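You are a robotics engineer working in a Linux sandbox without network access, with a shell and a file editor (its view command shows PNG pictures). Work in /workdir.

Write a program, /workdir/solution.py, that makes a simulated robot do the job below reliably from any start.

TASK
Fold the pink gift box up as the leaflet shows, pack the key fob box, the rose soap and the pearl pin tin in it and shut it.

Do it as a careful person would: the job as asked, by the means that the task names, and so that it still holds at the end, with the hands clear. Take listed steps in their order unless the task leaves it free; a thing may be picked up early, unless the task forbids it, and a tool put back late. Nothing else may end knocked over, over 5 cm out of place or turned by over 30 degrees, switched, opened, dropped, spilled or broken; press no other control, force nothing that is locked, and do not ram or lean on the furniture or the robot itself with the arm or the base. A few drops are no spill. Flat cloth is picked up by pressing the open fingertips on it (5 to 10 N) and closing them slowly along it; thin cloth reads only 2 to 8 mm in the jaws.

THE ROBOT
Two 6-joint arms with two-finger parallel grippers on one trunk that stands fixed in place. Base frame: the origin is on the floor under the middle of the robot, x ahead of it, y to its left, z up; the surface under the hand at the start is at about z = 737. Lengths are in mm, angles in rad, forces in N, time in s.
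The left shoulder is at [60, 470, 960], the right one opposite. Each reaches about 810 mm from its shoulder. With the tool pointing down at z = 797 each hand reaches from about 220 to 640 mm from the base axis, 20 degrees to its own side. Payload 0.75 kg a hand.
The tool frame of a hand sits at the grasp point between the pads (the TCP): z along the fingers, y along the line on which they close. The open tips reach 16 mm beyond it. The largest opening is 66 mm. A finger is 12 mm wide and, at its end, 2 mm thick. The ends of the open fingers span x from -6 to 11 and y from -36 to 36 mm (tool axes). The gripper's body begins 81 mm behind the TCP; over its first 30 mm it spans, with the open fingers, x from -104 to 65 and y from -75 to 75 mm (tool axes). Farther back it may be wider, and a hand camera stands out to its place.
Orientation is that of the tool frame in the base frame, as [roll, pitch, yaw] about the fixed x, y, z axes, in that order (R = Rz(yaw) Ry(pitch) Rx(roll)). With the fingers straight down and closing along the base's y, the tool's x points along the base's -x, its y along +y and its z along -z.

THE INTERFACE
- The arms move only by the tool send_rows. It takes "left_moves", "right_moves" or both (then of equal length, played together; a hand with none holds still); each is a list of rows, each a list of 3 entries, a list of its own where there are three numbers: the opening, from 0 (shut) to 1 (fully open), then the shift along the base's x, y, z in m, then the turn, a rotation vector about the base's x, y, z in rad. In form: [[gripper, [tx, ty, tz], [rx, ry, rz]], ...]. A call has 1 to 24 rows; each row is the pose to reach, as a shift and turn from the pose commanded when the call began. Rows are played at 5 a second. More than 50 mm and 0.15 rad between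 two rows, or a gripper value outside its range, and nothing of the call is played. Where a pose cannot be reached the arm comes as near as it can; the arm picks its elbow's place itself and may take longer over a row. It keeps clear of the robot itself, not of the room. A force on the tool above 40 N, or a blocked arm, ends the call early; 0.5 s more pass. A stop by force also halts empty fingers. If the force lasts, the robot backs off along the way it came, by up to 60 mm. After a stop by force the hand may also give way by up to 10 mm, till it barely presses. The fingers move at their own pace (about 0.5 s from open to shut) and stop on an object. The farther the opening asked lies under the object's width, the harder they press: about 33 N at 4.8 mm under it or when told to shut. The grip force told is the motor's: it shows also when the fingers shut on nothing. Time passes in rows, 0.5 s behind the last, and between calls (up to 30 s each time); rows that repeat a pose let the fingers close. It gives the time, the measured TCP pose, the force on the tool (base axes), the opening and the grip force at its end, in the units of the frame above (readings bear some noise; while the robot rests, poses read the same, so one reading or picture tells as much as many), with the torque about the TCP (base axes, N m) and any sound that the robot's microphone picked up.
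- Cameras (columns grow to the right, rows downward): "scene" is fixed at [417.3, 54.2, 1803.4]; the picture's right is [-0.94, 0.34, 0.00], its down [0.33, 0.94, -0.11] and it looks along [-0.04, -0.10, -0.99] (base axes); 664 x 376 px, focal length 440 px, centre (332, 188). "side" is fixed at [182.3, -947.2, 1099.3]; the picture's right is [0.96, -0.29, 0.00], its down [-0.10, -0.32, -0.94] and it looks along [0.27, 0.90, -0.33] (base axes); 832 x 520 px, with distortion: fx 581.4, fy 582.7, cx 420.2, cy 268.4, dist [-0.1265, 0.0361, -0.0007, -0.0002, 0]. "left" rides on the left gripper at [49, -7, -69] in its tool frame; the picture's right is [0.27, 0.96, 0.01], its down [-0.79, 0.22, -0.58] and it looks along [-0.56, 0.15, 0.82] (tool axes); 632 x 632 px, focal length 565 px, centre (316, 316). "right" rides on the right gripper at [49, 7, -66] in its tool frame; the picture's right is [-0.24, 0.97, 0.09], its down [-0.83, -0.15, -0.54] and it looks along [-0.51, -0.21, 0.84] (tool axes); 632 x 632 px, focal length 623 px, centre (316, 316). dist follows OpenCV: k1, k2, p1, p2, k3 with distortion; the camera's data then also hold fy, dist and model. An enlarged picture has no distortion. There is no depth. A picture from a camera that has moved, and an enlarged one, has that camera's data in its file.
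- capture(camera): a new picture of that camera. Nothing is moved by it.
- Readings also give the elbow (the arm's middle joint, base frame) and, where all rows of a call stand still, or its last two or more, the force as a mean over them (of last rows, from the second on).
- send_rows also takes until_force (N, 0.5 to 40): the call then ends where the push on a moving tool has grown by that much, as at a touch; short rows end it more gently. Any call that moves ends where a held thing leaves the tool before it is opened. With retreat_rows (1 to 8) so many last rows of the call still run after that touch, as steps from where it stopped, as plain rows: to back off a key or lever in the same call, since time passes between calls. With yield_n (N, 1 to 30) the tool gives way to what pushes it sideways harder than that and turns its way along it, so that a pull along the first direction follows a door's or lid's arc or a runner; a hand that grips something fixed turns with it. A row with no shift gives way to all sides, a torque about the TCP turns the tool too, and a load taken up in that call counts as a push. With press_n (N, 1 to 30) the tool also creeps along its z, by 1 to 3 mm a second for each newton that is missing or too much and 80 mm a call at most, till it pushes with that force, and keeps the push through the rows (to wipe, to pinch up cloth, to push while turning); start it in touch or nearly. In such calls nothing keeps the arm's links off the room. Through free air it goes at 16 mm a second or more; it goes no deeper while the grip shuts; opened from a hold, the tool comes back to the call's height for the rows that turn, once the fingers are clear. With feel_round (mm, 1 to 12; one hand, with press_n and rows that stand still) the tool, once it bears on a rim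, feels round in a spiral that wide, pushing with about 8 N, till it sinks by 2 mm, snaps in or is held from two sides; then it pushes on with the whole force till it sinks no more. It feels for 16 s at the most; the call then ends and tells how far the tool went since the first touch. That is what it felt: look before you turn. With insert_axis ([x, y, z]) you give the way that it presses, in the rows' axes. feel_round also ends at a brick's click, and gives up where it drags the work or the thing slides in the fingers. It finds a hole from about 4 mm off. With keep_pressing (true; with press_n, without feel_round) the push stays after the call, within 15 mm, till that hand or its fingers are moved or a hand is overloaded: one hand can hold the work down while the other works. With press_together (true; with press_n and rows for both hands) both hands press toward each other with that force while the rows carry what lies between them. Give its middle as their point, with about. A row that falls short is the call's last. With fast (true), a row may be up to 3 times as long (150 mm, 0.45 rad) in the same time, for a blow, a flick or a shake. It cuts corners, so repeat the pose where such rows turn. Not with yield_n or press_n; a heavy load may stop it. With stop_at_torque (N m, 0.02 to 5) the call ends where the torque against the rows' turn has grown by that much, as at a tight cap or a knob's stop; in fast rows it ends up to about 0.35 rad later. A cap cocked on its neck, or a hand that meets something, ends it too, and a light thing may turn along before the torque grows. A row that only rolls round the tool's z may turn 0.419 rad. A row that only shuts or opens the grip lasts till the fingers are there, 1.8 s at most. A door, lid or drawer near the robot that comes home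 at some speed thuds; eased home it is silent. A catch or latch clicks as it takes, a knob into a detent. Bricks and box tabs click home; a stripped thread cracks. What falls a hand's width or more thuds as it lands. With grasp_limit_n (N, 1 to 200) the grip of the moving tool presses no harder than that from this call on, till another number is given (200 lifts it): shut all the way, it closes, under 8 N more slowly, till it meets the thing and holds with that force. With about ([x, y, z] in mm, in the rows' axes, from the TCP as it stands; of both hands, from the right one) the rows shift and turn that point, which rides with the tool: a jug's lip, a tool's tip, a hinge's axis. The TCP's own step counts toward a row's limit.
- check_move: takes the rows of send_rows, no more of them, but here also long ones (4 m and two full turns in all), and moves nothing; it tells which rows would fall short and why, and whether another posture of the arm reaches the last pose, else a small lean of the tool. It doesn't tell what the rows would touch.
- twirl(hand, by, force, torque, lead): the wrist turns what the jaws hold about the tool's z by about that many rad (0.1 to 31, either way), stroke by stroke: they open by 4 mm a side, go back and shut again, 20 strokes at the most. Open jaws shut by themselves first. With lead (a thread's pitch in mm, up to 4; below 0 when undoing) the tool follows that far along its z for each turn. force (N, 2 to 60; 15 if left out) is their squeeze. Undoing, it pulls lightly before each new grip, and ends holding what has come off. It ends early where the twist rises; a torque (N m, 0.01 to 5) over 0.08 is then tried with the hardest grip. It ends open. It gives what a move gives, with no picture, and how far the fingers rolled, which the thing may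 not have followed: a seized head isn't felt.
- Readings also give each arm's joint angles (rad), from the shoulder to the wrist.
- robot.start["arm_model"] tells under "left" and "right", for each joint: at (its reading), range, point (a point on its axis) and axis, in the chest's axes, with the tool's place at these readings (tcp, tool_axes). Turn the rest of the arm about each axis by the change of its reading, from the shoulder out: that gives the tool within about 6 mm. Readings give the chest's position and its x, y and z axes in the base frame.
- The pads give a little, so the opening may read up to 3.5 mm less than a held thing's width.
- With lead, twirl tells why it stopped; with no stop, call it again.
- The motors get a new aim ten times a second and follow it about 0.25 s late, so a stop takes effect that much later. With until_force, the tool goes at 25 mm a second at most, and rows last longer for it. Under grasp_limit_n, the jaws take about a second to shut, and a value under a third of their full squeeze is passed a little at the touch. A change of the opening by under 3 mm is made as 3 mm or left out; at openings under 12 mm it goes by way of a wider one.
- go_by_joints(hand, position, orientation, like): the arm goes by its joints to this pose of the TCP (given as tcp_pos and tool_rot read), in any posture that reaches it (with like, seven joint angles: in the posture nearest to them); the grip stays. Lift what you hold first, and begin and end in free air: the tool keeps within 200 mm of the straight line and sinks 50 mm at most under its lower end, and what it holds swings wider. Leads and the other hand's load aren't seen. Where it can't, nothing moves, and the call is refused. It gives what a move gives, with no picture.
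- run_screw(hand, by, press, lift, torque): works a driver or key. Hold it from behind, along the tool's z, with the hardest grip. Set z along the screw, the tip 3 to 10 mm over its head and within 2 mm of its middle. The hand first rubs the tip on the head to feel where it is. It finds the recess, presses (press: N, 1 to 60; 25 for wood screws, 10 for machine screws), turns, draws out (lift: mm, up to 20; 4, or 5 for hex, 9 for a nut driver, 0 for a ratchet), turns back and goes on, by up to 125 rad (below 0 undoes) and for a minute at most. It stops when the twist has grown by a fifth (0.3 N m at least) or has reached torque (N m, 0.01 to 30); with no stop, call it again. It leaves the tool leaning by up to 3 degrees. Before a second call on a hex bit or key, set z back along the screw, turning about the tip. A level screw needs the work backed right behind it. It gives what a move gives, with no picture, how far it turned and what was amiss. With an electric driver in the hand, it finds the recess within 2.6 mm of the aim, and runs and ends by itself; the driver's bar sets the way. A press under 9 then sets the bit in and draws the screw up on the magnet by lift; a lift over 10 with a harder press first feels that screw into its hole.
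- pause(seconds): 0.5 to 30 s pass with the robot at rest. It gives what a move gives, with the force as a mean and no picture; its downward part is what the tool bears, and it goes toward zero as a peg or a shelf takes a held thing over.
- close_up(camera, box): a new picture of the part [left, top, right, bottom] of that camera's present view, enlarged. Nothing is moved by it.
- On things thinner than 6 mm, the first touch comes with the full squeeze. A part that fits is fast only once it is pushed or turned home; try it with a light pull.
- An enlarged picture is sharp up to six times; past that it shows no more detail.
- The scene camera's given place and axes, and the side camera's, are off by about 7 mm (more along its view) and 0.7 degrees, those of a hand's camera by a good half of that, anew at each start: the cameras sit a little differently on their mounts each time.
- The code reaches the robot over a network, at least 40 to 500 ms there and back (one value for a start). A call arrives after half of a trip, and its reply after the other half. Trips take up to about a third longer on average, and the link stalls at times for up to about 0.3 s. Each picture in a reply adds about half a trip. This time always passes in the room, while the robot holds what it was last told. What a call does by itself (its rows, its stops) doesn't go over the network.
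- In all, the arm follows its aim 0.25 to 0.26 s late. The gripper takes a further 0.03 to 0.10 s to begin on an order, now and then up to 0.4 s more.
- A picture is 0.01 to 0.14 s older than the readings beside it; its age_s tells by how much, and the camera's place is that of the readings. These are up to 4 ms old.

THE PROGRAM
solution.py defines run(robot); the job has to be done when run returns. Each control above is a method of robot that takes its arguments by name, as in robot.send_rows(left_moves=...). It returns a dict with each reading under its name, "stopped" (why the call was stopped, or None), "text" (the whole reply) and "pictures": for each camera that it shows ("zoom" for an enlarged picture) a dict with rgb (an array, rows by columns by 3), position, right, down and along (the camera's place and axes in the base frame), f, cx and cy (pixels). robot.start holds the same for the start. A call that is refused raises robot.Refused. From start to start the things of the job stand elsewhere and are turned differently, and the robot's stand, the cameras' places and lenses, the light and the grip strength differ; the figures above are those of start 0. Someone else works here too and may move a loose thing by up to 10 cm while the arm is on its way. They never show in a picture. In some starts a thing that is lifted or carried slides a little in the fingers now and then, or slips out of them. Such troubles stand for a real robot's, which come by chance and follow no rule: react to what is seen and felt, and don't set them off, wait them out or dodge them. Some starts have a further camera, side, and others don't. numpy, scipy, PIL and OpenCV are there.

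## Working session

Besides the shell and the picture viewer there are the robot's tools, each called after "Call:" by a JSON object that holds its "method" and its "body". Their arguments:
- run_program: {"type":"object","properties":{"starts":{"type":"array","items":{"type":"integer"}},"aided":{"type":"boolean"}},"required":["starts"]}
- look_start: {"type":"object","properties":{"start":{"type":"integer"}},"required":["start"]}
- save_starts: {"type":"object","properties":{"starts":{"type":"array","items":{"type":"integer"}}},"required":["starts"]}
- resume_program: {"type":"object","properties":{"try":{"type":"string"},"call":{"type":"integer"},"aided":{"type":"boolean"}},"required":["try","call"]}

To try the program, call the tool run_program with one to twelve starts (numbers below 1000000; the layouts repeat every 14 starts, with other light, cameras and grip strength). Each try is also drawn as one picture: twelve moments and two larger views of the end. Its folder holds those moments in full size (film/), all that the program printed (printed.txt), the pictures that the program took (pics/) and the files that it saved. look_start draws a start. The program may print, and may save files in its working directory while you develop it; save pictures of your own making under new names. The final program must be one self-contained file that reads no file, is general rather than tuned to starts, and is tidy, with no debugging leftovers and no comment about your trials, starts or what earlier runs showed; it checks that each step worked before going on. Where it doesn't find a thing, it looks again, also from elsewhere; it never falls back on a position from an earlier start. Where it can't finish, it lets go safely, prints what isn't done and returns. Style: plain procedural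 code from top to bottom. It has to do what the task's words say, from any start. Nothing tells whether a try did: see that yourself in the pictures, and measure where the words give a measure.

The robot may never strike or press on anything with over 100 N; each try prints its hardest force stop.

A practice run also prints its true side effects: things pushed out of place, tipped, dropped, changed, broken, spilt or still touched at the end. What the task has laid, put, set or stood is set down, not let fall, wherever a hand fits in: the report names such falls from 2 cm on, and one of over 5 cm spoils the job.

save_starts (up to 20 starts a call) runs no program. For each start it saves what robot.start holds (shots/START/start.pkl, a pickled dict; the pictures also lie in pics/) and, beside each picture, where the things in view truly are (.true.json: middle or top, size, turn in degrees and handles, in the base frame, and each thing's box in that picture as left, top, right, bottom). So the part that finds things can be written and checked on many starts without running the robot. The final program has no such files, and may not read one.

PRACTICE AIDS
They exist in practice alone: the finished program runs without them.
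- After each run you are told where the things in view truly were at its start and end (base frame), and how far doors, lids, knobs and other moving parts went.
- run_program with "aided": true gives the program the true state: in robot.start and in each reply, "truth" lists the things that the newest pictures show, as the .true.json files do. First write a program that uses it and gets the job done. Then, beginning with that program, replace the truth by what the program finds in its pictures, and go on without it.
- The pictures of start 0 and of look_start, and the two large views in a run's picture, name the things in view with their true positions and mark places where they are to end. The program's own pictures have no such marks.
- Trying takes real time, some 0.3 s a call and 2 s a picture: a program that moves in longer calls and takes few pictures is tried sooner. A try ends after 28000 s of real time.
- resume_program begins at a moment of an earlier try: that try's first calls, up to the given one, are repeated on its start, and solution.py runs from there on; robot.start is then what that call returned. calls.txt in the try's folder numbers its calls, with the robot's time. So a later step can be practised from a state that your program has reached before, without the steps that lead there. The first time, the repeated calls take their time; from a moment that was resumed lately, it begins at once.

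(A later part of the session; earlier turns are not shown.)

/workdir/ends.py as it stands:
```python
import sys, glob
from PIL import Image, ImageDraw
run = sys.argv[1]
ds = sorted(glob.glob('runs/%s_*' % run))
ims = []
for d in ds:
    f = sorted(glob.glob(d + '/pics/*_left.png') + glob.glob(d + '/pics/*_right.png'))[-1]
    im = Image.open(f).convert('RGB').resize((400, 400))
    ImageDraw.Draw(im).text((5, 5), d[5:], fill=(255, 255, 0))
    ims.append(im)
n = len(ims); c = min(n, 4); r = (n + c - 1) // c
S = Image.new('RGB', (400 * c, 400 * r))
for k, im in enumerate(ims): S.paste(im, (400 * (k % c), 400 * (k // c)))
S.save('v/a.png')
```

Call:
{"method": "run_program", "body": {"starts": [560017,400002,154003,294010,434013,574009,714007,854002,994001,224012,364000,504008]}}

```text
start 560017: the program ran to its end; ended at 1092 s after 500 calls; force stops 0; side effects: none; picture: runs/114_start560017/film.png
truly, at the start (base frame, mm): pink gift box middle [395.0, -35.0, 739.0], turned 170.0 degrees; key fob box middle [388.0, 256.0, 747.0], turned -134.0 degrees; pink gift box inside top [395.0, -37.0, 741.0], turned 170.0 degrees; rose soap middle [569.0, 128.0, 747.0], turned -1.0 degrees; pearl pin tin middle [581.0, 265.0, 748.0], turned -14.0 degrees; pink gift box back wall middle [377.0, -142.0, 739.0], turned to -0.0 degrees (shut 90.0, open 0.0); pink gift box right back ear middle [266.0, -123.0, 739.0], turned to 0.0 degrees (shut 90.0, open 0.0); pink gift box right side middle [284.0, -17.0, 739.0], turned to -0.0 degrees (shut 90.0, open 0.0); pink gift box lid middle [360.0, -244.0, 739.0], turned to 0.0 degrees (shut 90.0, open 0.0); pink gift box left back ear middle [489.0, -160.0, 739.0], turned to 0.0 degrees (shut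 90.0, open 0.0); pink gift box right lid wing middle [259.0, -230.0, 739.0], turned to 0.0 degrees (shut 90.0, open 0.0); pink gift box left side middle [507.0, -54.0, 739.0], turned to -0.0 degrees (shut 90.0, open 0.0); pink gift box front wall middle [414.0, 71.0, 739.0], turned to -0.0 degrees (shut 90.0, open 0.0); pink gift box right front ear middle [302.0, 89.0, 739.0], turned to -0.0 degrees (shut 90.0, open 0.0); pink gift box wall top middle [419.0, 101.0, 739.0], turned to -0.0 degrees (shut 90.0, open 0.0); pink gift box inner wall middle [423.0, 130.0, 739.0], turned to -0.0 degrees (shut 90.0, open 0.0)
truly, at the end (base frame, mm): pink gift box middle [363.0, 7.0, 739.0], turned 179.0 degrees; key fob box middle [397.0, 7.0, 750.0], turned -90.0 degrees; pink gift box inside top [363.0, 6.0, 741.0], turned 179.0 degrees; rose soap middle [333.0, 32.0, 750.0], turned -1.0 degrees; pearl pin tin middle [331.0, -24.0, 751.0], turned -44.0 degrees
truly, parts that move: pink gift box back wall turns from 90 (shut) to 0 (open) degrees: -0 at the start, -2 to 90.5 on the way, 90 at the end; pink gift box right back ear turns from 90 (shut) to 0 (open) degrees: 0 at the start, -42.9 to 155.2 on the way, 90.7 at the end; pink gift box right side turns from 90 (shut) to 0 (open) degrees: -0 at the start, -0 to 153.1 on the way, 89.4 at the end; pink gift box lid turns from 90 (shut) to 0 (open) degrees: 0 at the start, -5 to 91.2 on the way, 91.2 at the end; pink gift box left back ear turns from 90 (shut) to 0 (open) degrees: 0 at the start, -64.8 to 155.4 on the way, 89.6 at the end; pink gift box right lid wing turns from 90 (shut) to 0 (open) degrees: 0 at the start, 0 to 150.6 on the way, 88 at the end; pink gift box left side turns from 90 (shut) to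 0 (open) degrees: -0 at the start, -0 to 160.3 on the way, 89.4 at the end; pink gift box front wall turns from 90 (shut) to 0 (open) degrees: -0 at the start, -0.6 to 90.6 on the way, 89.6 at the end
The box is folded, packed and shut.

start 400002: the program ran to its end; ended at 1294 s after 540 calls; force stops 0; side effects: none; picture: runs/114_start400002/film.png
truly, at the start (base frame, mm): pink gift box middle [423.0, -93.0, 734.0], turned -143.0 degrees; key fob box middle [589.0, 160.0, 742.0], turned 51.0 degrees; pink gift box inside top [424.0, -95.0, 735.0], turned -143.0 degrees; rose soap middle [327.0, 167.0, 743.0], turned 11.0 degrees; pearl pin tin middle [529.0, 56.0, 741.0], turned -84.0 degrees; pink gift box right side middle [332.0, -161.0, 734.0], turned to 0.0 degrees (shut 90.0, open 0.0); pink gift box right back ear middle [397.0, -247.0, 734.0], turned to 0.0 degrees (shut 90.0, open 0.0); pink gift box back wall middle [488.0, -180.0, 734.0], turned to -0.0 degrees (shut 90.0, open 0.0); pink gift box right front ear middle [268.0, -75.0, 734.0], turned to -0.0 degrees (shut 90.0, open 0.0); pink gift box left front ear middle [449.0, 60.0, 734.0], turned to -0.0 degrees (shut 90.0, open 0.0); pink gift box inner wall middle [323.0, 41.0, 734.0], turned to -0.0 degrees (shut 90.0, open 0.0); pink gift box front wall middle [358.0, -7.0, 734.0], turned to -0.0 degrees (shut 90.0, open 0.0); pink gift box wall top middle [340.0, 17.0, 734.0], turned to -0.0 degrees (shut 90.0, open 0.0); pink gift box left side middle [514.0, -26.0, 734.0], turned to -0.0 degrees (shut 90.0, open 0.0); pink gift box right lid wing middle [469.0, -327.0, 734.0], turned to 0.0 degrees (shut 90.0, open 0.0); pink gift box lid middle [549.0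, -263.0, 734.0], turned to 0.0 degrees (shut 90.0, open 0.0)
truly, at the end (base frame, mm): pink gift box middle [354.0, 7.0, 734.0], turned -178.0 degrees; key fob box middle [388.0, 10.0, 745.0], turned 93.0 degrees; pink gift box inside top [354.0, 5.0, 735.0], turned -178.0 degrees; rose soap middle [319.0, 31.0, 746.0], turned 0.0 degrees; pearl pin tin middle [323.0, -29.0, 744.0], turned -132.0 degrees; grey plug middle [406.0, -715.0, 738.0], turned 0.0 degrees
truly, parts that move: pink gift box right side turns from 90 (shut) to 0 (open) degrees: 0 at the start, 0 to 151.7 on the way, 89.3 at the end; pink gift box right back ear turns from 90 (shut) to 0 (open) degrees: 0 at the start, -36.4 to 153.5 on the way, 89.5 at the end; pink gift box back wall turns from 90 (shut) to 0 (open) degrees: -0 at the start, -2 to 90.5 on the way, 88 at the end; pink gift box right front ear turns from 90 (shut) to 0 (open) degrees: -0 at the start, -37.6 to 158.8 on the way, 89.6 at the end; pink gift box left front ear turns from 90 (shut) to 0 (open) degrees: -0 at the start, -73.7 to 155.1 on the way, 89.6 at the end; pink gift box inner wall turns from 90 (shut) to 0 (open) degrees: -0 at the start, -0 to 133.1 on the way, 101.8 at the end; pink gift box front wall turns from 90 (shut) to 0 (open) degrees: -0 at the start, -3 to 90.6 on the way, 89.6 at the end; pink gift box wall top turns from 90 (shut) to 0 (open) degrees: -0 at the start, -0.1 to 80.2 on the way, 77.3 at the end
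The box is folded, packed and shut.

start 154003: the program ran to its end; ended at 1069 s after 503 calls; force stops 0; side effects: none; picture: runs/114_start154003/film.png
truly, at the start (base frame, mm): pink gift box middle [395.0, -35.0, 739.0], turned 170.0 degrees; key fob box middle [388.0, 256.0, 747.0], turned -134.0 degrees; pink gift box inside top [395.0, -37.0, 741.0], turned 170.0 degrees; rose soap middle [569.0, 128.0, 747.0], turned -1.0 degrees; pearl pin tin middle [581.0, 265.0, 748.0], turned -14.0 degrees; pink gift box back wall middle [377.0, -142.0, 739.0], turned to -0.0 degrees (shut 90.0, open 0.0); pink gift box left back ear middle [489.0, -160.0, 739.0], turned to 0.0 degrees (shut 90.0, open 0.0); pink gift box left side middle [507.0, -54.0, 739.0], turned to -0.0 degrees (shut 90.0, open 0.0); pink gift box lid middle [360.0, -244.0, 739.0], turned to 0.0 degrees (shut 90.0, open 0.0); pink gift box right back ear middle [266.0, -123.0, 739.0], turned to 0.0 degrees (shut 90.0, open 0.0); pink gift box right side middle [284.0, -17.0, 739.0], turned to -0.0 degrees (shut 90.0, open 0.0); pink gift box left lid wing middle [461.0, -264.0, 739.0], turned to 0.0 degrees (shut 90.0, open 0.0); pink gift box inner wall middle [423.0, 130.0, 739.0], turned to -0.0 degrees (shut 90.0, open 0.0); pink gift box right lid wing middle [259.0, -230.0, 739.0], turned to 0.0 degrees (shut 90.0, open 0.0); pink gift box front wall middle [414.0, 71.0, 739.0], turned to -0.0 degrees (shut 90.0, open 0.0); pink gift box right front ear middle [302.0, 89.0, 739.0], turned to -0.0 degrees (shut 90.0, open 0.0)
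truly, at the end (base frame, mm): pink gift box middle [355.0, 18.0, 739.0], turned -179.0 degrees; key fob box middle [390.0, 13.0, 750.0], turned -89.0 degrees; pink gift box inside top [355.0, 16.0, 741.0], turned -179.0 degrees; rose soap middle [322.0, 41.0, 750.0], turned 0.0 degrees; pearl pin tin middle [323.0, -18.0, 751.0], turned -43.0 degrees; grey plug middle [332.0, -579.0, 744.0], turned -7.0 degrees
truly, parts that move: pink gift box back wall turns from 90 (shut) to 0 (open) degrees: -0 at the start, -1.9 to 90.5 on the way, 89.4 at the end; pink gift box left back ear turns from 90 (shut) to 0 (open) degrees: 0 at the start, -75.9 to 154.5 on the way, 89.6 at the end; pink gift box left side turns from 90 (shut) to 0 (open) degrees: -0 at the start, -0 to 162.7 on the way, 89.3 at the end; pink gift box lid turns from 90 (shut) to 0 (open) degrees: 0 at the start, -8.5 to 91.1 on the way, 91.1 at the end; pink gift box right back ear turns from 90 (shut) to 0 (open) degrees: 0 at the start, -37.4 to 155.6 on the way, 90.1 at the end; pink gift box right side turns from 90 (shut) to 0 (open) degrees: -0 at the start, -0 to 152.1 on the way, 89.3 at the end; pink gift box left lid wing turns from 90 (shut) to 0 (open) degrees: 0 at the start, 0 to 150 on the way, 88 at the end; pink gift box inner wall turns from 90 (shut) to 0 (open) degrees: -0 at the start, -0 to 130 on the way, 102.4 at the end
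Could not lock the front wall: a pose is out of reach
The box is folded, packed and shut.

start 294010: the program ran to its end; ended at 1152 s after 505 calls; force stops 0; side effects: none; picture: runs/114_start294010/film.png
truly, at the start (base frame, mm): pink gift box middle [401.0, -68.0, 739.0], turned 150.0 degrees; key fob box middle [507.0, 230.0, 747.0], turned -21.0 degrees; pink gift box inside top [400.0, -70.0, 740.0], turned 150.0 degrees; rose soap middle [295.0, 312.0, 747.0], turned 125.0 degrees; pearl pin tin middle [400.0, 308.0, 746.0], turned 67.0 degrees; pink gift box right side middle [303.0, -12.0, 739.0], turned to -0.0 degrees (shut 90.0, open 0.0); pink gift box back wall middle [347.0, -162.0, 739.0], turned to -0.0 degrees (shut 90.0, open 0.0); pink gift box right back ear middle [250.0, -105.0, 739.0], turned to 0.0 degrees (shut 90.0, open 0.0); pink gift box front wall middle [455.0, 26.0, 739.0], turned to -0.0 degrees (shut 90.0, open 0.0); pink gift box right front ear middle [357.0, 81.0, 739.0], turned to -0.0 degrees (shut 90.0, open 0.0); pink gift box left side middle [499.0, -125.0, 739.0], turned to -0.0 degrees (shut 90.0, open 0.0); pink gift box left back ear middle [446.0, -218.0, 739.0], turned to 0.0 degrees (shut 90.0, open 0.0); pink gift box wall top middle [470.0, 51.0, 739.0], turned to -0.0 degrees (shut 90.0, open 0.0); pink gift box lid middle [296.0, -252.0, 739.0], turned to 0.0 degrees (shut 90.0, open 0.0); pink gift box right lid wing middle [206.0, -204.0, 739.0], turned to 0.0 degrees (shut 90.0, open 0.0); pink gift box inner wall middle [485.0, 77.0, 739.0], turned to -0.0 degrees (shut 90.0, open 0.0)
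truly, at the end (base frame, mm): pink gift box middle [358.0, 16.0, 739.0], turned 180.0 degrees; key fob box middle [392.0, 18.0, 750.0], turned -90.0 degrees; pink gift box inside top [358.0, 14.0, 740.0], turned 180.0 degrees; rose soap middle [328.0, 41.0, 750.0], turned -180.0 degrees; pearl pin tin middle [326.0, -21.0, 749.0], turned 77.0 degrees; grey plug middle [221.0, -563.0, 743.0], turned -6.0 degrees
truly, parts that move: pink gift box right side turns from 90 (shut) to 0 (open) degrees: -0 at the start, -0 to 156.1 on the way, 89.5 at the end; pink gift box back wall turns from 90 (shut) to 0 (open) degrees: -0 at the start, -2 to 90.5 on the way, 87.5 at the end; pink gift box right back ear turns from 90 (shut) to 0 (open) degrees: 0 at the start, -52.8 to 154.8 on the way, 89.4 at the end; pink gift box front wall turns from 90 (shut) to 0 (open) degrees: -0 at the start, -1.9 to 90.6 on the way, 89.6 at the end; pink gift box right front ear turns from 90 (shut) to 0 (open) degrees: -0 at the start, -52.8 to 157.6 on the way, 89.6 at the end; pink gift box left side turns from 90 (shut) to 0 (open) degrees: -0 at the start, -0 to 154.4 on the way, 89.7 at the end; pink gift box left back ear turns from 90 (shut) to 0 (open) degrees: 0 at the start, -46.3 to 153.8 on the way, 89.5 at the end; pink gift box wall top turns from 90 (shut) to 0 (open) degrees: -0 at the start, -0.1 to 80.4 on the way, 77.1 at the end
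The box is folded, packed and shut.

start 434013: the program ran to its end; ended at 1040 s after 515 calls; force stops 1, the hardest at 40 N; side effects: none; picture: runs/114_start434013/film.png
truly, at the start (base frame, mm): pink gift box middle [465.0, -59.0, 737.0], turned -176.0 degrees; key fob box middle [577.0, 200.0, 745.0], turned 102.0 degrees; pink gift box inside top [466.0, -60.0, 738.0], turned -176.0 degrees; rose soap middle [476.0, 221.0, 745.0], turned 178.0 degrees; pearl pin tin middle [267.0, 47.0, 745.0], turned -42.0 degrees; pink gift box right side middle [353.0, -66.0, 737.0], turned to -0.0 degrees (shut 90.0, open 0.0); pink gift box right front ear middle [346.0, 42.0, 737.0], turned to -0.0 degrees (shut 90.0, open 0.0); pink gift box right back ear middle [359.0, -173.0, 737.0], turned to 0.0 degrees (shut 90.0, open 0.0); pink gift box inner wall middle [455.0, 109.0, 737.0], turned to -0.0 degrees (shut 90.0, open 0.0); pink gift box wall top middle [457.0, 79.0, 737.0], turned to -0.0 degrees (shut 90.0, open 0.0); pink gift box front wall middle [459.0, 49.0, 737.0], turned to -0.0 degrees (shut 90.0, open 0.0); pink gift box back wall middle [472.0, -167.0, 737.0], turned to -0.0 degrees (shut 90.0, open 0.0); pink gift box right lid wing middle [377.0, -279.0, 737.0], turned to 0.0 degrees (shut 90.0, open 0.0); pink gift box left front ear middle [572.0, 56.0, 737.0], turned to -0.0 degrees (shut 90.0, open 0.0); pink gift box lid middle [479.0, -270.0, 737.0], turned to 0.0 degrees (shut 90.0, open 0.0); pink gift box left side middle [578.0, -52.0, 737.0], turned to -0.0 degrees (shut 90.0, open 0.0)
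truly, at the end (base frame, mm): pink gift box middle [354.0, 21.0, 737.0], turned -178.0 degrees; key fob box middle [389.0, 25.0, 748.0], turned 92.0 degrees; pink gift box inside top [355.0, 19.0, 738.0], turned -178.0 degrees; rose soap middle [325.0, 45.0, 748.0], turned -179.0 degrees; pearl pin tin middle [322.0, -13.0, 748.0], turned -22.0 degrees; grey plug middle [384.0, -682.0, 741.0], turned 6.0 degrees
truly, parts that move: pink gift box right side turns from 90 (shut) to 0 (open) degrees: -0 at the start, -0 to 156.3 on the way, 89.3 at the end; pink gift box right front ear turns from 90 (shut) to 0 (open) degrees: -0 at the start, -53 to 159.1 on the way, 89.6 at the end; pink gift box right back ear turns from 90 (shut) to 0 (open) degrees: 0 at the start, -52.9 to 153.1 on the way, 89.5 at the end; pink gift box inner wall turns from 90 (shut) to 0 (open) degrees: -0 at the start, -0 to 132.1 on the way, 103 at the end; pink gift box wall top turns from 90 (shut) to 0 (open) degrees: -0 at the start, -0.1 to 80.5 on the way, 76 at the end; pink gift box front wall turns from 90 (shut) to 0 (open) degrees: -0 at the start, -2.6 to 90.6 on the way, 89.6 at the end; pink gift box back wall turns from 90 (shut) to 0 (open) degrees: -0 at the start, -3 to 90.5 on the way, 88.1 at the end; pink gift box right lid wing turns from 90 (shut) to 0 (open) degrees: 0 at the start, -0.2 to 154 on the way, 88.6 at the end
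The box is folded, packed and shut.

start 574009: the program ran to its end; ended at 1057 s after 555 calls; force stops 0; side effects: none; picture: runs/114_start574009/film.png
truly, at the start (base frame, mm): pink gift box middle [404.0, -90.0, 733.0], turned 17.0 degrees; key fob box middle [476.0, 358.0, 741.0], turned -176.0 degrees; pink gift box inside top [404.0, -88.0, 735.0], turned 17.0 degrees; rose soap middle [387.0, 352.0, 742.0], turned -89.0 degrees; pearl pin tin middle [265.0, 401.0, 741.0], turned 35.0 degrees; pink gift box lid flap middle [311.0, 205.0, 733.0], turned to 0.0 degrees (shut 90.0, open 0.0); pink gift box right lid wing middle [438.0, 146.0, 733.0], turned to 0.0 degrees (shut 90.0, open 0.0); pink gift box left back ear middle [264.0, -21.0, 733.0], turned to 0.0 degrees (shut 90.0, open 0.0); pink gift box back wall middle [372.0, 13.0, 733.0], turned to -0.0 degrees (shut 90.0, open 0.0); pink gift box left lid wing middle [242.0, 84.0, 733.0], turned to 0.0 degrees (shut 90.0, open 0.0); pink gift box lid middle [341.0, 112.0, 733.0], turned to 0.0 degrees (shut 90.0, open 0.0); pink gift box left side middle [296.0, -124.0, 733.0], turned to -0.0 degrees (shut 90.0, open 0.0); pink gift box right back ear middle [480.0, 47.0, 733.0], turned to 0.0 degrees (shut 90.0, open 0.0); pink gift box left front ear middle [329.0, -226.0, 733.0], turned to -0.0 degrees (shut 90.0, open 0.0); pink gift box right side middle [512.0, -56.0, 733.0], turned to -0.0 degrees (shut 90.0, open 0.0); pink gift box front wall middle [437.0, -193.0, 733.0], turned to -0.0 degrees (shut 90.0, open 0.0)
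truly, at the end (base frame, mm): pink gift box middle [353.0, 13.0, 733.0], turned -1.0 degrees; key fob box middle [385.0, 17.0, 744.0], turned 89.0 degrees; pink gift box inside top [353.0, 15.0, 735.0], turned -1.0 degrees; rose soap middle [322.0, -9.0, 745.0], turned 0.0 degrees; pearl pin tin middle [322.0, 56.0, 744.0], turned -35.0 degrees; grey plug middle [340.0, -465.0, 738.0], turned 1.0 degrees
truly, parts that move: pink gift box lid flap turns from 90 (shut) to 0 (open) degrees: 0 at the start, -19.6 to 117.6 on the way, 87.1 at the end; pink gift box right lid wing turns from 90 (shut) to 0 (open) degrees: 0 at the start, -0.2 to 154.6 on the way, 88.8 at the end; pink gift box left back ear turns from 90 (shut) to 0 (open) degrees: 0 at the start, -57.7 to 153.4 on the way, 89.9 at the end; pink gift box back wall turns from 90 (shut) to 0 (open) degrees: -0 at the start, -5.3 to 90.5 on the way, 88.3 at the end; pink gift box left lid wing turns from 90 (shut) to 0 (open) degrees: 0 at the start, 0 to 149.3 on the way, 88 at the end; pink gift box lid turns from 90 (shut) to 0 (open) degrees: 0 at the start, -2.3 to 92.8 on the way, 92.8 at the end; pink gift box left side turns from 90 (shut) to 0 (open) degrees: -0 at the start, -0 to 157.9 on the way, 89.4 at the end; pink gift box right back ear turns from 90 (shut) to 0 (open) degrees: 0 at the start, -74.7 to 156.6 on the way, 89.8 at the end
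The box is folded, packed and shut.

start 714007: the program ran to its end; ended at 1110 s after 587 calls; force stops 0; side effects: none; picture: runs/114_start714007/film.png
truly, at the start (base frame, mm): pink gift box middle [326.0, -194.0, 737.0], turned 157.0 degrees; key fob box middle [377.0, 89.0, 746.0], turned 172.0 degrees; pink gift box inside top [325.0, -196.0, 738.0], turned 157.0 degrees; rose soap middle [537.0, -26.0, 745.0], turned 16.0 degrees; pearl pin tin middle [529.0, -186.0, 745.0], turned 82.0 degrees; pink gift box left side middle [430.0, -238.0, 737.0], turned to -0.0 degrees (shut 90.0, open 0.0); pink gift box inner wall middle [391.0, -40.0, 737.0], turned to -0.0 degrees (shut 90.0, open 0.0); pink gift box left back ear middle [387.0, -337.0, 737.0], turned to 0.0 degrees (shut 90.0, open 0.0); pink gift box back wall middle [283.0, -294.0, 737.0], turned to -0.0 degrees (shut 90.0, open 0.0); pink gift box wall top middle [380.0, -67.0, 737.0], turned to -0.0 degrees (shut 90.0, open 0.0); pink gift box right front ear middle [264.0, -51.0, 737.0], turned to -0.0 degrees (shut 90.0, open 0.0); pink gift box front wall middle [368.0, -94.0, 737.0], turned to -0.0 degrees (shut 90.0, open 0.0); pink gift box left front ear middle [472.0, -139.0, 737.0], turned to -0.0 degrees (shut 90.0, open 0.0); pink gift box left lid wing middle [336.0, -432.0, 737.0], turned to 0.0 degrees (shut 90.0, open 0.0); pink gift box lid middle [243.0, -388.0, 737.0], turned to 0.0 degrees (shut 90.0, open 0.0); pink gift box right side middle [222.0, -150.0, 737.0], turned to -0.0 degrees (shut 90.0, open 0.0)
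truly, at the end (base frame, mm): pink gift box middle [351.0, 14.0, 737.0], turned 180.0 degrees; key fob box middle [384.0, 14.0, 749.0], turned 90.0 degrees; pink gift box inside top [351.0, 13.0, 738.0], turned 180.0 degrees; rose soap middle [316.0, 39.0, 748.0], turned 180.0 degrees; pearl pin tin middle [316.0, -30.0, 748.0], turned 120.0 degrees; box leaflet middle [521.0, -542.0, 868.0], turned -131.0 degrees; folded pink t-shirt middle [466.0, 775.0, 766.0], turned 143.0 degrees; folded green t-shirt middle [467.0, 767.0, 745.0], turned 140.0 degrees
truly, parts that move: pink gift box left side turns from 90 (shut) to 0 (open) degrees: -0 at the start, -0 to 157.6 on the way, 89.3 at the end; pink gift box inner wall turns from 90 (shut) to 0 (open) degrees: -0 at the start, -0 to 131.6 on the way, 102 at the end; pink gift box left back ear turns from 90 (shut) to 0 (open) degrees: 0 at the start, -56.1 to 156.4 on the way, 89.5 at the end; pink gift box back wall turns from 90 (shut) to 0 (open) degrees: -0 at the start, -1.9 to 90.5 on the way, 88.5 at the end; pink gift box wall top turns from 90 (shut) to 0 (open) degrees: -0 at the start, -0.1 to 80.5 on the way, 77 at the end; pink gift box right front ear turns from 90 (shut) to 0 (open) degrees: -0 at the start, -49.8 to 157.8 on the way, 89.6 at the end; pink gift box front wall turns from 90 (shut) to 0 (open) degrees: -0 at the start, -3.7 to 90.6 on the way, 89.6 at the end; pink gift box left front ear turns from 90 (shut) to 0 (open) degrees: -0 at the start, -55.8 to 155.7 on the way, 89.6 at the end
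The box is folded, packed and shut.

start 854002: the program ran to its end; ended at 1095 s after 503 calls; force stops 0; side effects: none; picture: runs/114_start854002/film.png
truly, at the start (base frame, mm): pink gift box middle [387.0, -42.0, 735.0], turned 152.0 degrees; key fob box middle [602.0, 343.0, 743.0], turned -88.0 degrees; pink gift box inside top [386.0, -44.0, 736.0], turned 152.0 degrees; rose soap middle [484.0, 272.0, 743.0], turned 171.0 degrees; pearl pin tin middle [412.0, 308.0, 742.0], turned 148.0 degrees; pink gift box back wall middle [336.0, -137.0, 735.0], turned to -0.0 degrees (shut 90.0, open 0.0); pink gift box right side middle [288.0, 11.0, 735.0], turned to -0.0 degrees (shut 90.0, open 0.0); pink gift box right back ear middle [237.0, -83.0, 735.0], turned to 0.0 degrees (shut 90.0, open 0.0); pink gift box left side middle [487.0, -96.0, 735.0], turned to -0.0 degrees (shut 90.0, open 0.0); pink gift box front wall middle [439.0, 53.0, 735.0], turned to -0.0 degrees (shut 90.0, open 0.0); pink gift box left back ear middle [436.0, -190.0, 735.0], turned to 0.0 degrees (shut 90.0, open 0.0); pink gift box right front ear middle [339.0, 106.0, 735.0], turned to -0.0 degrees (shut 90.0, open 0.0); pink gift box wall top middle [453.0, 80.0, 735.0], turned to -0.0 degrees (shut 90.0, open 0.0); pink gift box lid middle [287.0, -228.0, 735.0], turned to 0.0 degrees (shut 90.0, open 0.0); pink gift box right lid wing middle [195.0, -183.0, 735.0], turned to 0.0 degrees (shut 90.0, open 0.0); pink gift box left front ear middle [538.0, -1.0, 735.0], turned to -0.0 degrees (shut 90.0, open 0.0)
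truly, at the end (base frame, mm): pink gift box middle [368.0, 6.0, 735.0], turned -178.0 degrees; key fob box middle [401.0, 5.0, 746.0], turned -89.0 degrees; pink gift box inside top [368.0, 4.0, 736.0], turned -178.0 degrees; rose soap middle [335.0, 31.0, 746.0], turned -179.0 degrees; pearl pin tin middle [335.0, -30.0, 745.0], turned 158.0 degrees; grey plug middle [305.0, -496.0, 739.0], turned -7.0 degrees
truly, parts that move: pink gift box back wall turns from 90 (shut) to 0 (open) degrees: -0 at the start, -1.9 to 90.5 on the way, 87.7 at the end; pink gift box right side turns from 90 (shut) to 0 (open) degrees: -0 at the start, -0 to 153.8 on the way, 89.8 at the end; pink gift box right back ear turns from 90 (shut) to 0 (open) degrees: 0 at the start, -44.8 to 158.4 on the way, 89.5 at the end; pink gift box left side turns from 90 (shut) to 0 (open) degrees: -0 at the start, -0 to 156.9 on the way, 89.7 at the end; pink gift box front wall turns from 90 (shut) to 0 (open) degrees: -0 at the start, -3.1 to 90.6 on the way, 89.6 at the end; pink gift box left back ear turns from 90 (shut) to 0 (open) degrees: 0 at the start, -53.5 to 155.1 on the way, 89.5 at the end; pink gift box right front ear turns from 90 (shut) to 0 (open) degrees: -0 at the start, -44.5 to 156.2 on the way, 89.6 at the end; pink gift box wall top turns from 90 (shut) to 0 (open) degrees: -0 at the start, -0.1 to 79.8 on the way, 76.1 at the end
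The box is folded, packed and shut.

start 994001: the program ran to its end; ended at 1082 s after 541 calls; force stops 0; side effects: none; picture: runs/114_start994001/film.png
truly, at the start (base frame, mm): pink gift box middle [478.0, -113.0, 735.0], turned 180.0 degrees; key fob box middle [354.0, 151.0, 743.0], turned 136.0 degrees; pink gift box inside top [478.0, -115.0, 737.0], turned 180.0 degrees; rose soap middle [444.0, 217.0, 743.0], turned -172.0 degrees; pearl pin tin middle [528.0, 192.0, 744.0], turned 138.0 degrees; pink gift box right side middle [365.0, -113.0, 735.0], turned to -0.0 degrees (shut 90.0, open 0.0); pink gift box right back ear middle [364.0, -220.0, 735.0], turned to 0.0 degrees (shut 90.0, open 0.0); pink gift box right front ear middle [365.0, -5.0, 735.0], turned to -0.0 degrees (shut 90.0, open 0.0); pink gift box back wall middle [477.0, -221.0, 735.0], turned to -0.0 degrees (shut 90.0, open 0.0); pink gift box front wall middle [478.0, -5.0, 735.0], turned to -0.0 degrees (shut 90.0, open 0.0); pink gift box wall top middle [478.0, 25.0, 735.0], turned to -0.0 degrees (shut 90.0, open 0.0); pink gift box inner wall middle [478.0, 55.0, 735.0], turned to -0.0 degrees (shut 90.0, open 0.0); pink gift box left side middle [591.0, -113.0, 735.0], turned to -0.0 degrees (shut 90.0, open 0.0); pink gift box right lid wing middle [375.0, -327.0, 735.0], turned to 0.0 degrees (shut 90.0, open 0.0); pink gift box left back ear middle [590.0, -221.0, 735.0], turned to 0.0 degrees (shut 90.0, open 0.0); pink gift box lid middle [477.0, -324.0, 735.0], turned to 0.0 degrees (shut 90.0, open 0.0)
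truly, at the end (base frame, mm): pink gift box middle [356.0, 18.0, 735.0], turned 180.0 degrees; key fob box middle [387.0, 16.0, 746.0], turned -91.0 degrees; pink gift box inside top [356.0, 16.0, 737.0], turned 180.0 degrees; rose soap middle [322.0, 45.0, 746.0], turned 179.0 degrees; pearl pin tin middle [322.0, -16.0, 747.0], turned 104.0 degrees; grey plug middle [445.0, -679.0, 740.0], turned 4.0 degrees
truly, parts that move: pink gift box right side turns from 90 (shut) to 0 (open) degrees: -0 at the start, -0 to 151.7 on the way, 89.4 at the end; pink gift box right back ear turns from 90 (shut) to 0 (open) degrees: 0 at the start, -36.2 to 157.4 on the way, 89.6 at the end; pink gift box right front ear turns from 90 (shut) to 0 (open) degrees: -0 at the start, -36.4 to 159.8 on the way, 89.6 at the end; pink gift box back wall turns from 90 (shut) to 0 (open) degrees: -0 at the start, -2 to 90.5 on the way, 87.7 at the end; pink gift box front wall turns from 90 (shut) to 0 (open) degrees: -0 at the start, -2.1 to 90.6 on the way, 89.6 at the end; pink gift box wall top turns from 90 (shut) to 0 (open) degrees: -0 at the start, -0.1 to 79.8 on the way, 76.5 at the end; pink gift box inner wall turns from 90 (shut) to 0 (open) degrees: -0 at the start, -0 to 131.5 on the way, 102.5 at the end; pink gift box left side turns from 90 (shut) to 0 (open) degrees: -0 at the start, -0 to 157.8 on the way, 89.4 at the end
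The box is folded, packed and shut.

start 224012: the program ran to its end; ended at 1025 s after 489 calls; force stops 0; side effects: none; picture: runs/114_start224012/film.png
truly, at the start (base frame, mm): pink gift box middle [404.0, -80.0, 742.0], turned -169.0 degrees; key fob box middle [408.0, 305.0, 751.0], turned -142.0 degrees; pink gift box inside top [404.0, -82.0, 744.0], turned -169.0 degrees; rose soap middle [515.0, 251.0, 750.0], turned 94.0 degrees; pearl pin tin middle [687.0, 258.0, 750.0], turned 76.0 degrees; pink gift box right side middle [293.0, -103.0, 742.0], turned to 0.0 degrees (shut 90.0, open 0.0); pink gift box right front ear middle [272.0, 3.0, 742.0], turned to -0.0 degrees (shut 90.0, open 0.0); pink gift box right back ear middle [314.0, -208.0, 742.0], turned to 0.0 degrees (shut 90.0, open 0.0); pink gift box front wall middle [382.0, 26.0, 742.0], turned to -0.0 degrees (shut 90.0, open 0.0); pink gift box wall top middle [377.0, 55.0, 742.0], turned to -0.0 degrees (shut 90.0, open 0.0); pink gift box back wall middle [425.0, -187.0, 742.0], turned to -0.0 degrees (shut 90.0, open 0.0); pink gift box inner wall middle [371.0, 84.0, 742.0], turned to -0.0 degrees (shut 90.0, open 0.0); pink gift box left side middle [515.0, -58.0, 742.0], turned to -0.0 degrees (shut 90.0, open 0.0); pink gift box right lid wing middle [346.0, -311.0, 742.0], turned to 0.0 degrees (shut 90.0, open 0.0); pink gift box left front ear middle [493.0, 47.0, 742.0], turned to -0.0 degrees (shut 90.0, open 0.0); pink gift box lid middle [445.0, -288.0, 742.0], turned to 0.0 degrees (shut 90.0, open 0.0)
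truly, at the end (base frame, mm): pink gift box middle [368.0, 13.0, 742.0], turned -180.0 degrees; key fob box middle [400.0, 9.0, 754.0], turned -90.0 degrees; pink gift box inside top [368.0, 11.0, 744.0], turned -180.0 degrees; rose soap middle [335.0, 37.0, 753.0], turned 180.0 degrees; pearl pin tin middle [777.0, 269.0, 750.0], turned 78.0 degrees; grey plug middle [341.0, -560.0, 747.0], turned -7.0 degrees; pink gift box lid flap middle [368.0, -225.0, 894.0], turned to 60.0 degrees (shut 90.0, open 0.0)
truly, parts that move: pink gift box right side turns from 90 (shut) to 0 (open) degrees: 0 at the start, 0 to 155.4 on the way, 89.8 at the end; pink gift box right front ear turns from 90 (shut) to 0 (open) degrees: -0 at the start, -49.6 to 156 on the way, 89.6 at the end; pink gift box right back ear turns from 90 (shut) to 0 (open) degrees: 0 at the start, -49.9 to 157 on the way, 86.1 at the end; pink gift box front wall turns from 90 (shut) to 0 (open) degrees: -0 at the start, -2.4 to 90.6 on the way, 89.7 at the end; pink gift box wall top turns from 90 (shut) to 0 (open) degrees: -0 at the start, -0.1 to 80.2 on the way, 75.7 at the end; pink gift box back wall turns from 90 (shut) to 0 (open) degrees: -0 at the start, -1.9 to 40 on the way, 39.2 at the end; pink gift box inner wall turns from 90 (shut) to 0 (open) degrees: -0 at the start, -0 to 131 on the way, 103.3 at the end; pink gift box left side turns from 90 (shut) to 0 (open) degrees: -0 at the start, -0 to 159.4 on the way, 89.5 at the end
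Could not pack the pearl pin tin: a pose is out of reach
Could not pack the pearl pin tin: a pose is out of reach
Could not pack the pearl pin tin: a pose is out of reach
Could not pack the pearl pin tin: a pose is out of reach
Not done: pack the pearl pin tin; shut the lid

start 364000: the program ran to its end; ended at 1030 s after 524 calls; force stops 0; side effects: none; picture: runs/114_start364000/film.png
truly, at the start (base frame, mm): pink gift box middle [371.0, -136.0, 738.0], turned 165.0 degrees; key fob box middle [333.0, 129.0, 747.0], turned -150.0 degrees; pink gift box inside top [371.0, -138.0, 740.0], turned 165.0 degrees; rose soap middle [409.0, 252.0, 747.0], turned 127.0 degrees; pearl pin tin middle [434.0, 153.0, 746.0], turned -42.0 degrees; pink gift box right side middle [262.0, -106.0, 738.0], turned to -0.0 degrees (shut 90.0, open 0.0); pink gift box front wall middle [399.0, -32.0, 738.0], turned to -0.0 degrees (shut 90.0, open 0.0); pink gift box right front ear middle [290.0, -3.0, 738.0], turned to -0.0 degrees (shut 90.0, open 0.0); pink gift box wall top middle [407.0, -3.0, 738.0], turned to -0.0 degrees (shut 90.0, open 0.0); pink gift box inner wall middle [415.0, 26.0, 738.0], turned to -0.0 degrees (shut 90.0, open 0.0); pink gift box back wall middle [343.0, -241.0, 738.0], turned to -0.0 degrees (shut 90.0, open 0.0); pink gift box right back ear middle [234.0, -210.0, 738.0], turned to 0.0 degrees (shut 90.0, open 0.0); pink gift box left side middle [480.0, -166.0, 738.0], turned to -0.0 degrees (shut 90.0, open 0.0); pink gift box left front ear middle [508.0, -62.0, 738.0], turned to -0.0 degrees (shut 90.0, open 0.0); pink gift box left back ear middle [452.0, -269.0, 738.0], turned to 0.0 degrees (shut 90.0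, open 0.0); pink gift box lid middle [316.0, -340.0, 738.0], turned to 0.0 degrees (shut 90.0, open 0.0)
truly, at the end (base frame, mm): pink gift box middle [354.0, 12.0, 738.0], turned -177.0 degrees; key fob box middle [387.0, 9.0, 750.0], turned -87.0 degrees; pink gift box inside top [354.0, 10.0, 740.0], turned -177.0 degrees; rose soap middle [320.0, 36.0, 750.0], turned -177.0 degrees; pearl pin tin middle [323.0, -27.0, 749.0], turned -61.0 degrees; grey plug middle [363.0, -670.0, 743.0], turned -1.0 degrees
truly, parts that move: pink gift box right side turns from 90 (shut) to 0 (open) degrees: -0 at the start, -0 to 158 on the way, 89.4 at the end; pink gift box front wall turns from 90 (shut) to 0 (open) degrees: -0 at the start, -3.8 to 90.6 on the way, 89.6 at the end; pink gift box right front ear turns from 90 (shut) to 0 (open) degrees: -0 at the start, -58 to 157.8 on the way, 89.6 at the end; pink gift box wall top turns from 90 (shut) to 0 (open) degrees: -0 at the start, -0.1 to 79.9 on the way, 76.2 at the end; pink gift box inner wall turns from 90 (shut) to 0 (open) degrees: -0 at the start, -0 to 130.9 on the way, 102.8 at the end; pink gift box back wall turns from 90 (shut) to 0 (open) degrees: -0 at the start, -2 to 90.5 on the way, 88.6 at the end; pink gift box right back ear turns from 90 (shut) to 0 (open) degrees: 0 at the start, -58.2 to 154.7 on the way, 89.5 at the end; pink gift box left side turns from 90 (shut) to 0 (open) degrees: -0 at the start, -0 to 157.5 on the way, 89.4 at the end
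The box is folded, packed and shut.

start 504008: the program ran to its end; ended at 1046 s after 532 calls; force stops 0; side effects: none; picture: runs/114_start504008/film.png
truly, at the start (base frame, mm): pink gift box middle [423.0, -93.0, 734.0], turned -143.0 degrees; key fob box middle [588.0, 161.0, 742.0], turned 51.0 degrees; pink gift box inside top [424.0, -95.0, 735.0], turned -143.0 degrees; rose soap middle [326.0, 167.0, 743.0], turned 11.0 degrees; pearl pin tin middle [529.0, 57.0, 741.0], turned -84.0 degrees; pink gift box right front ear middle [268.0, -75.0, 734.0], turned to -0.0 degrees (shut 90.0, open 0.0); pink gift box front wall middle [358.0, -6.0, 734.0], turned to -0.0 degrees (shut 90.0, open 0.0); pink gift box right side middle [332.0, -161.0, 734.0], turned to 0.0 degrees (shut 90.0, open 0.0); pink gift box wall top middle [340.0, 18.0, 734.0], turned to -0.0 degrees (shut 90.0, open 0.0); pink gift box inner wall middle [323.0, 41.0, 734.0], turned to -0.0 degrees (shut 90.0, open 0.0); pink gift box left front ear middle [449.0, 61.0, 734.0], turned to -0.0 degrees (shut 90.0, open 0.0); pink gift box right back ear middle [397.0, -247.0, 734.0], turned to 0.0 degrees (shut 90.0, open 0.0); pink gift box back wall middle [488.0, -180.0, 734.0], turned to -0.0 degrees (shut 90.0, open 0.0); pink gift box left side middle [514.0, -26.0, 734.0], turned to -0.0 degrees (shut 90.0, open 0.0); pink gift box left back ear middle [578.0, -112.0, 734.0], turned to 0.0 degrees (shut 90.0, open 0.0); pink gift box lid middle [549.0, -263.0, 734.0], turned to 0.0 degrees (shut 90.0, open 0.0)
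truly, at the end (base frame, mm): pink gift box middle [354.0, 10.0, 734.0], turned -179.0 degrees; key fob box middle [390.0, 12.0, 745.0], turned 91.0 degrees; pink gift box inside top [354.0, 8.0, 735.0], turned -179.0 degrees; rose soap middle [318.0, 32.0, 746.0], turned 0.0 degrees; pearl pin tin middle [324.0, -25.0, 744.0], turned -129.0 degrees; grey plug middle [407.0, -715.0, 738.0], turned 0.0 degrees
truly, parts that move: pink gift box right front ear turns from 90 (shut) to 0 (open) degrees: -0 at the start, -32.6 to 156.2 on the way, 89.6 at the end; pink gift box front wall turns from 90 (shut) to 0 (open) degrees: -0 at the start, -1.1 to 90.5 on the way, 89.6 at the end; pink gift box right side turns from 90 (shut) to 0 (open) degrees: 0 at the start, 0 to 150.7 on the way, 89.4 at the end; pink gift box wall top turns from 90 (shut) to 0 (open) degrees: -0 at the start, -0.1 to 80.3 on the way, 76.7 at the end; pink gift box inner wall turns from 90 (shut) to 0 (open) degrees: -0 at the start, -0 to 129.7 on the way, 102.3 at the end; pink gift box left front ear turns from 90 (shut) to 0 (open) degrees: -0 at the start, -57.1 to 156 on the way, 89.6 at the end; pink gift box right back ear turns from 90 (shut) to 0 (open) degrees: 0 at the start, -32.8 to 155.6 on the way, 89.6 at the end; pink gift box back wall turns from 90 (shut) to 0 (open) degrees: -0 at the start, -2 to 90.5 on the way, 89.2 at the end
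The box is folded, packed and shut.
```

```bash
cd /workdir && cp final_solution.py final_114.py && cp -r src src_bak_114 && cmp final_solution.py solution.py; python3 ends.py 114; ls runs | grep ^114; wc -l src/*.py
```

```text
114_start154003
114_start224012
114_start294010
114_start364000
114_start400002
114_start434013
114_start504008
114_start560017
114_start574009
114_start714007
114_start854002
114_start994001
    51 src/a_head.py
   273 src/b_arm.py
   104 src/c_see.py
   203 src/d_cal.py
   156 src/e_track.py
   404 src/f_fold.py
   151 src/g_lid.py
   101 src/h_gift.py
   284 src/h_pack.py
   144 src/i_shut.py
    73 src/j_run.py
    50 src/kin.py
    75 src/lib0.py
    60 src/vis0.py
   157 src/z_dev.py
  2286 total
```

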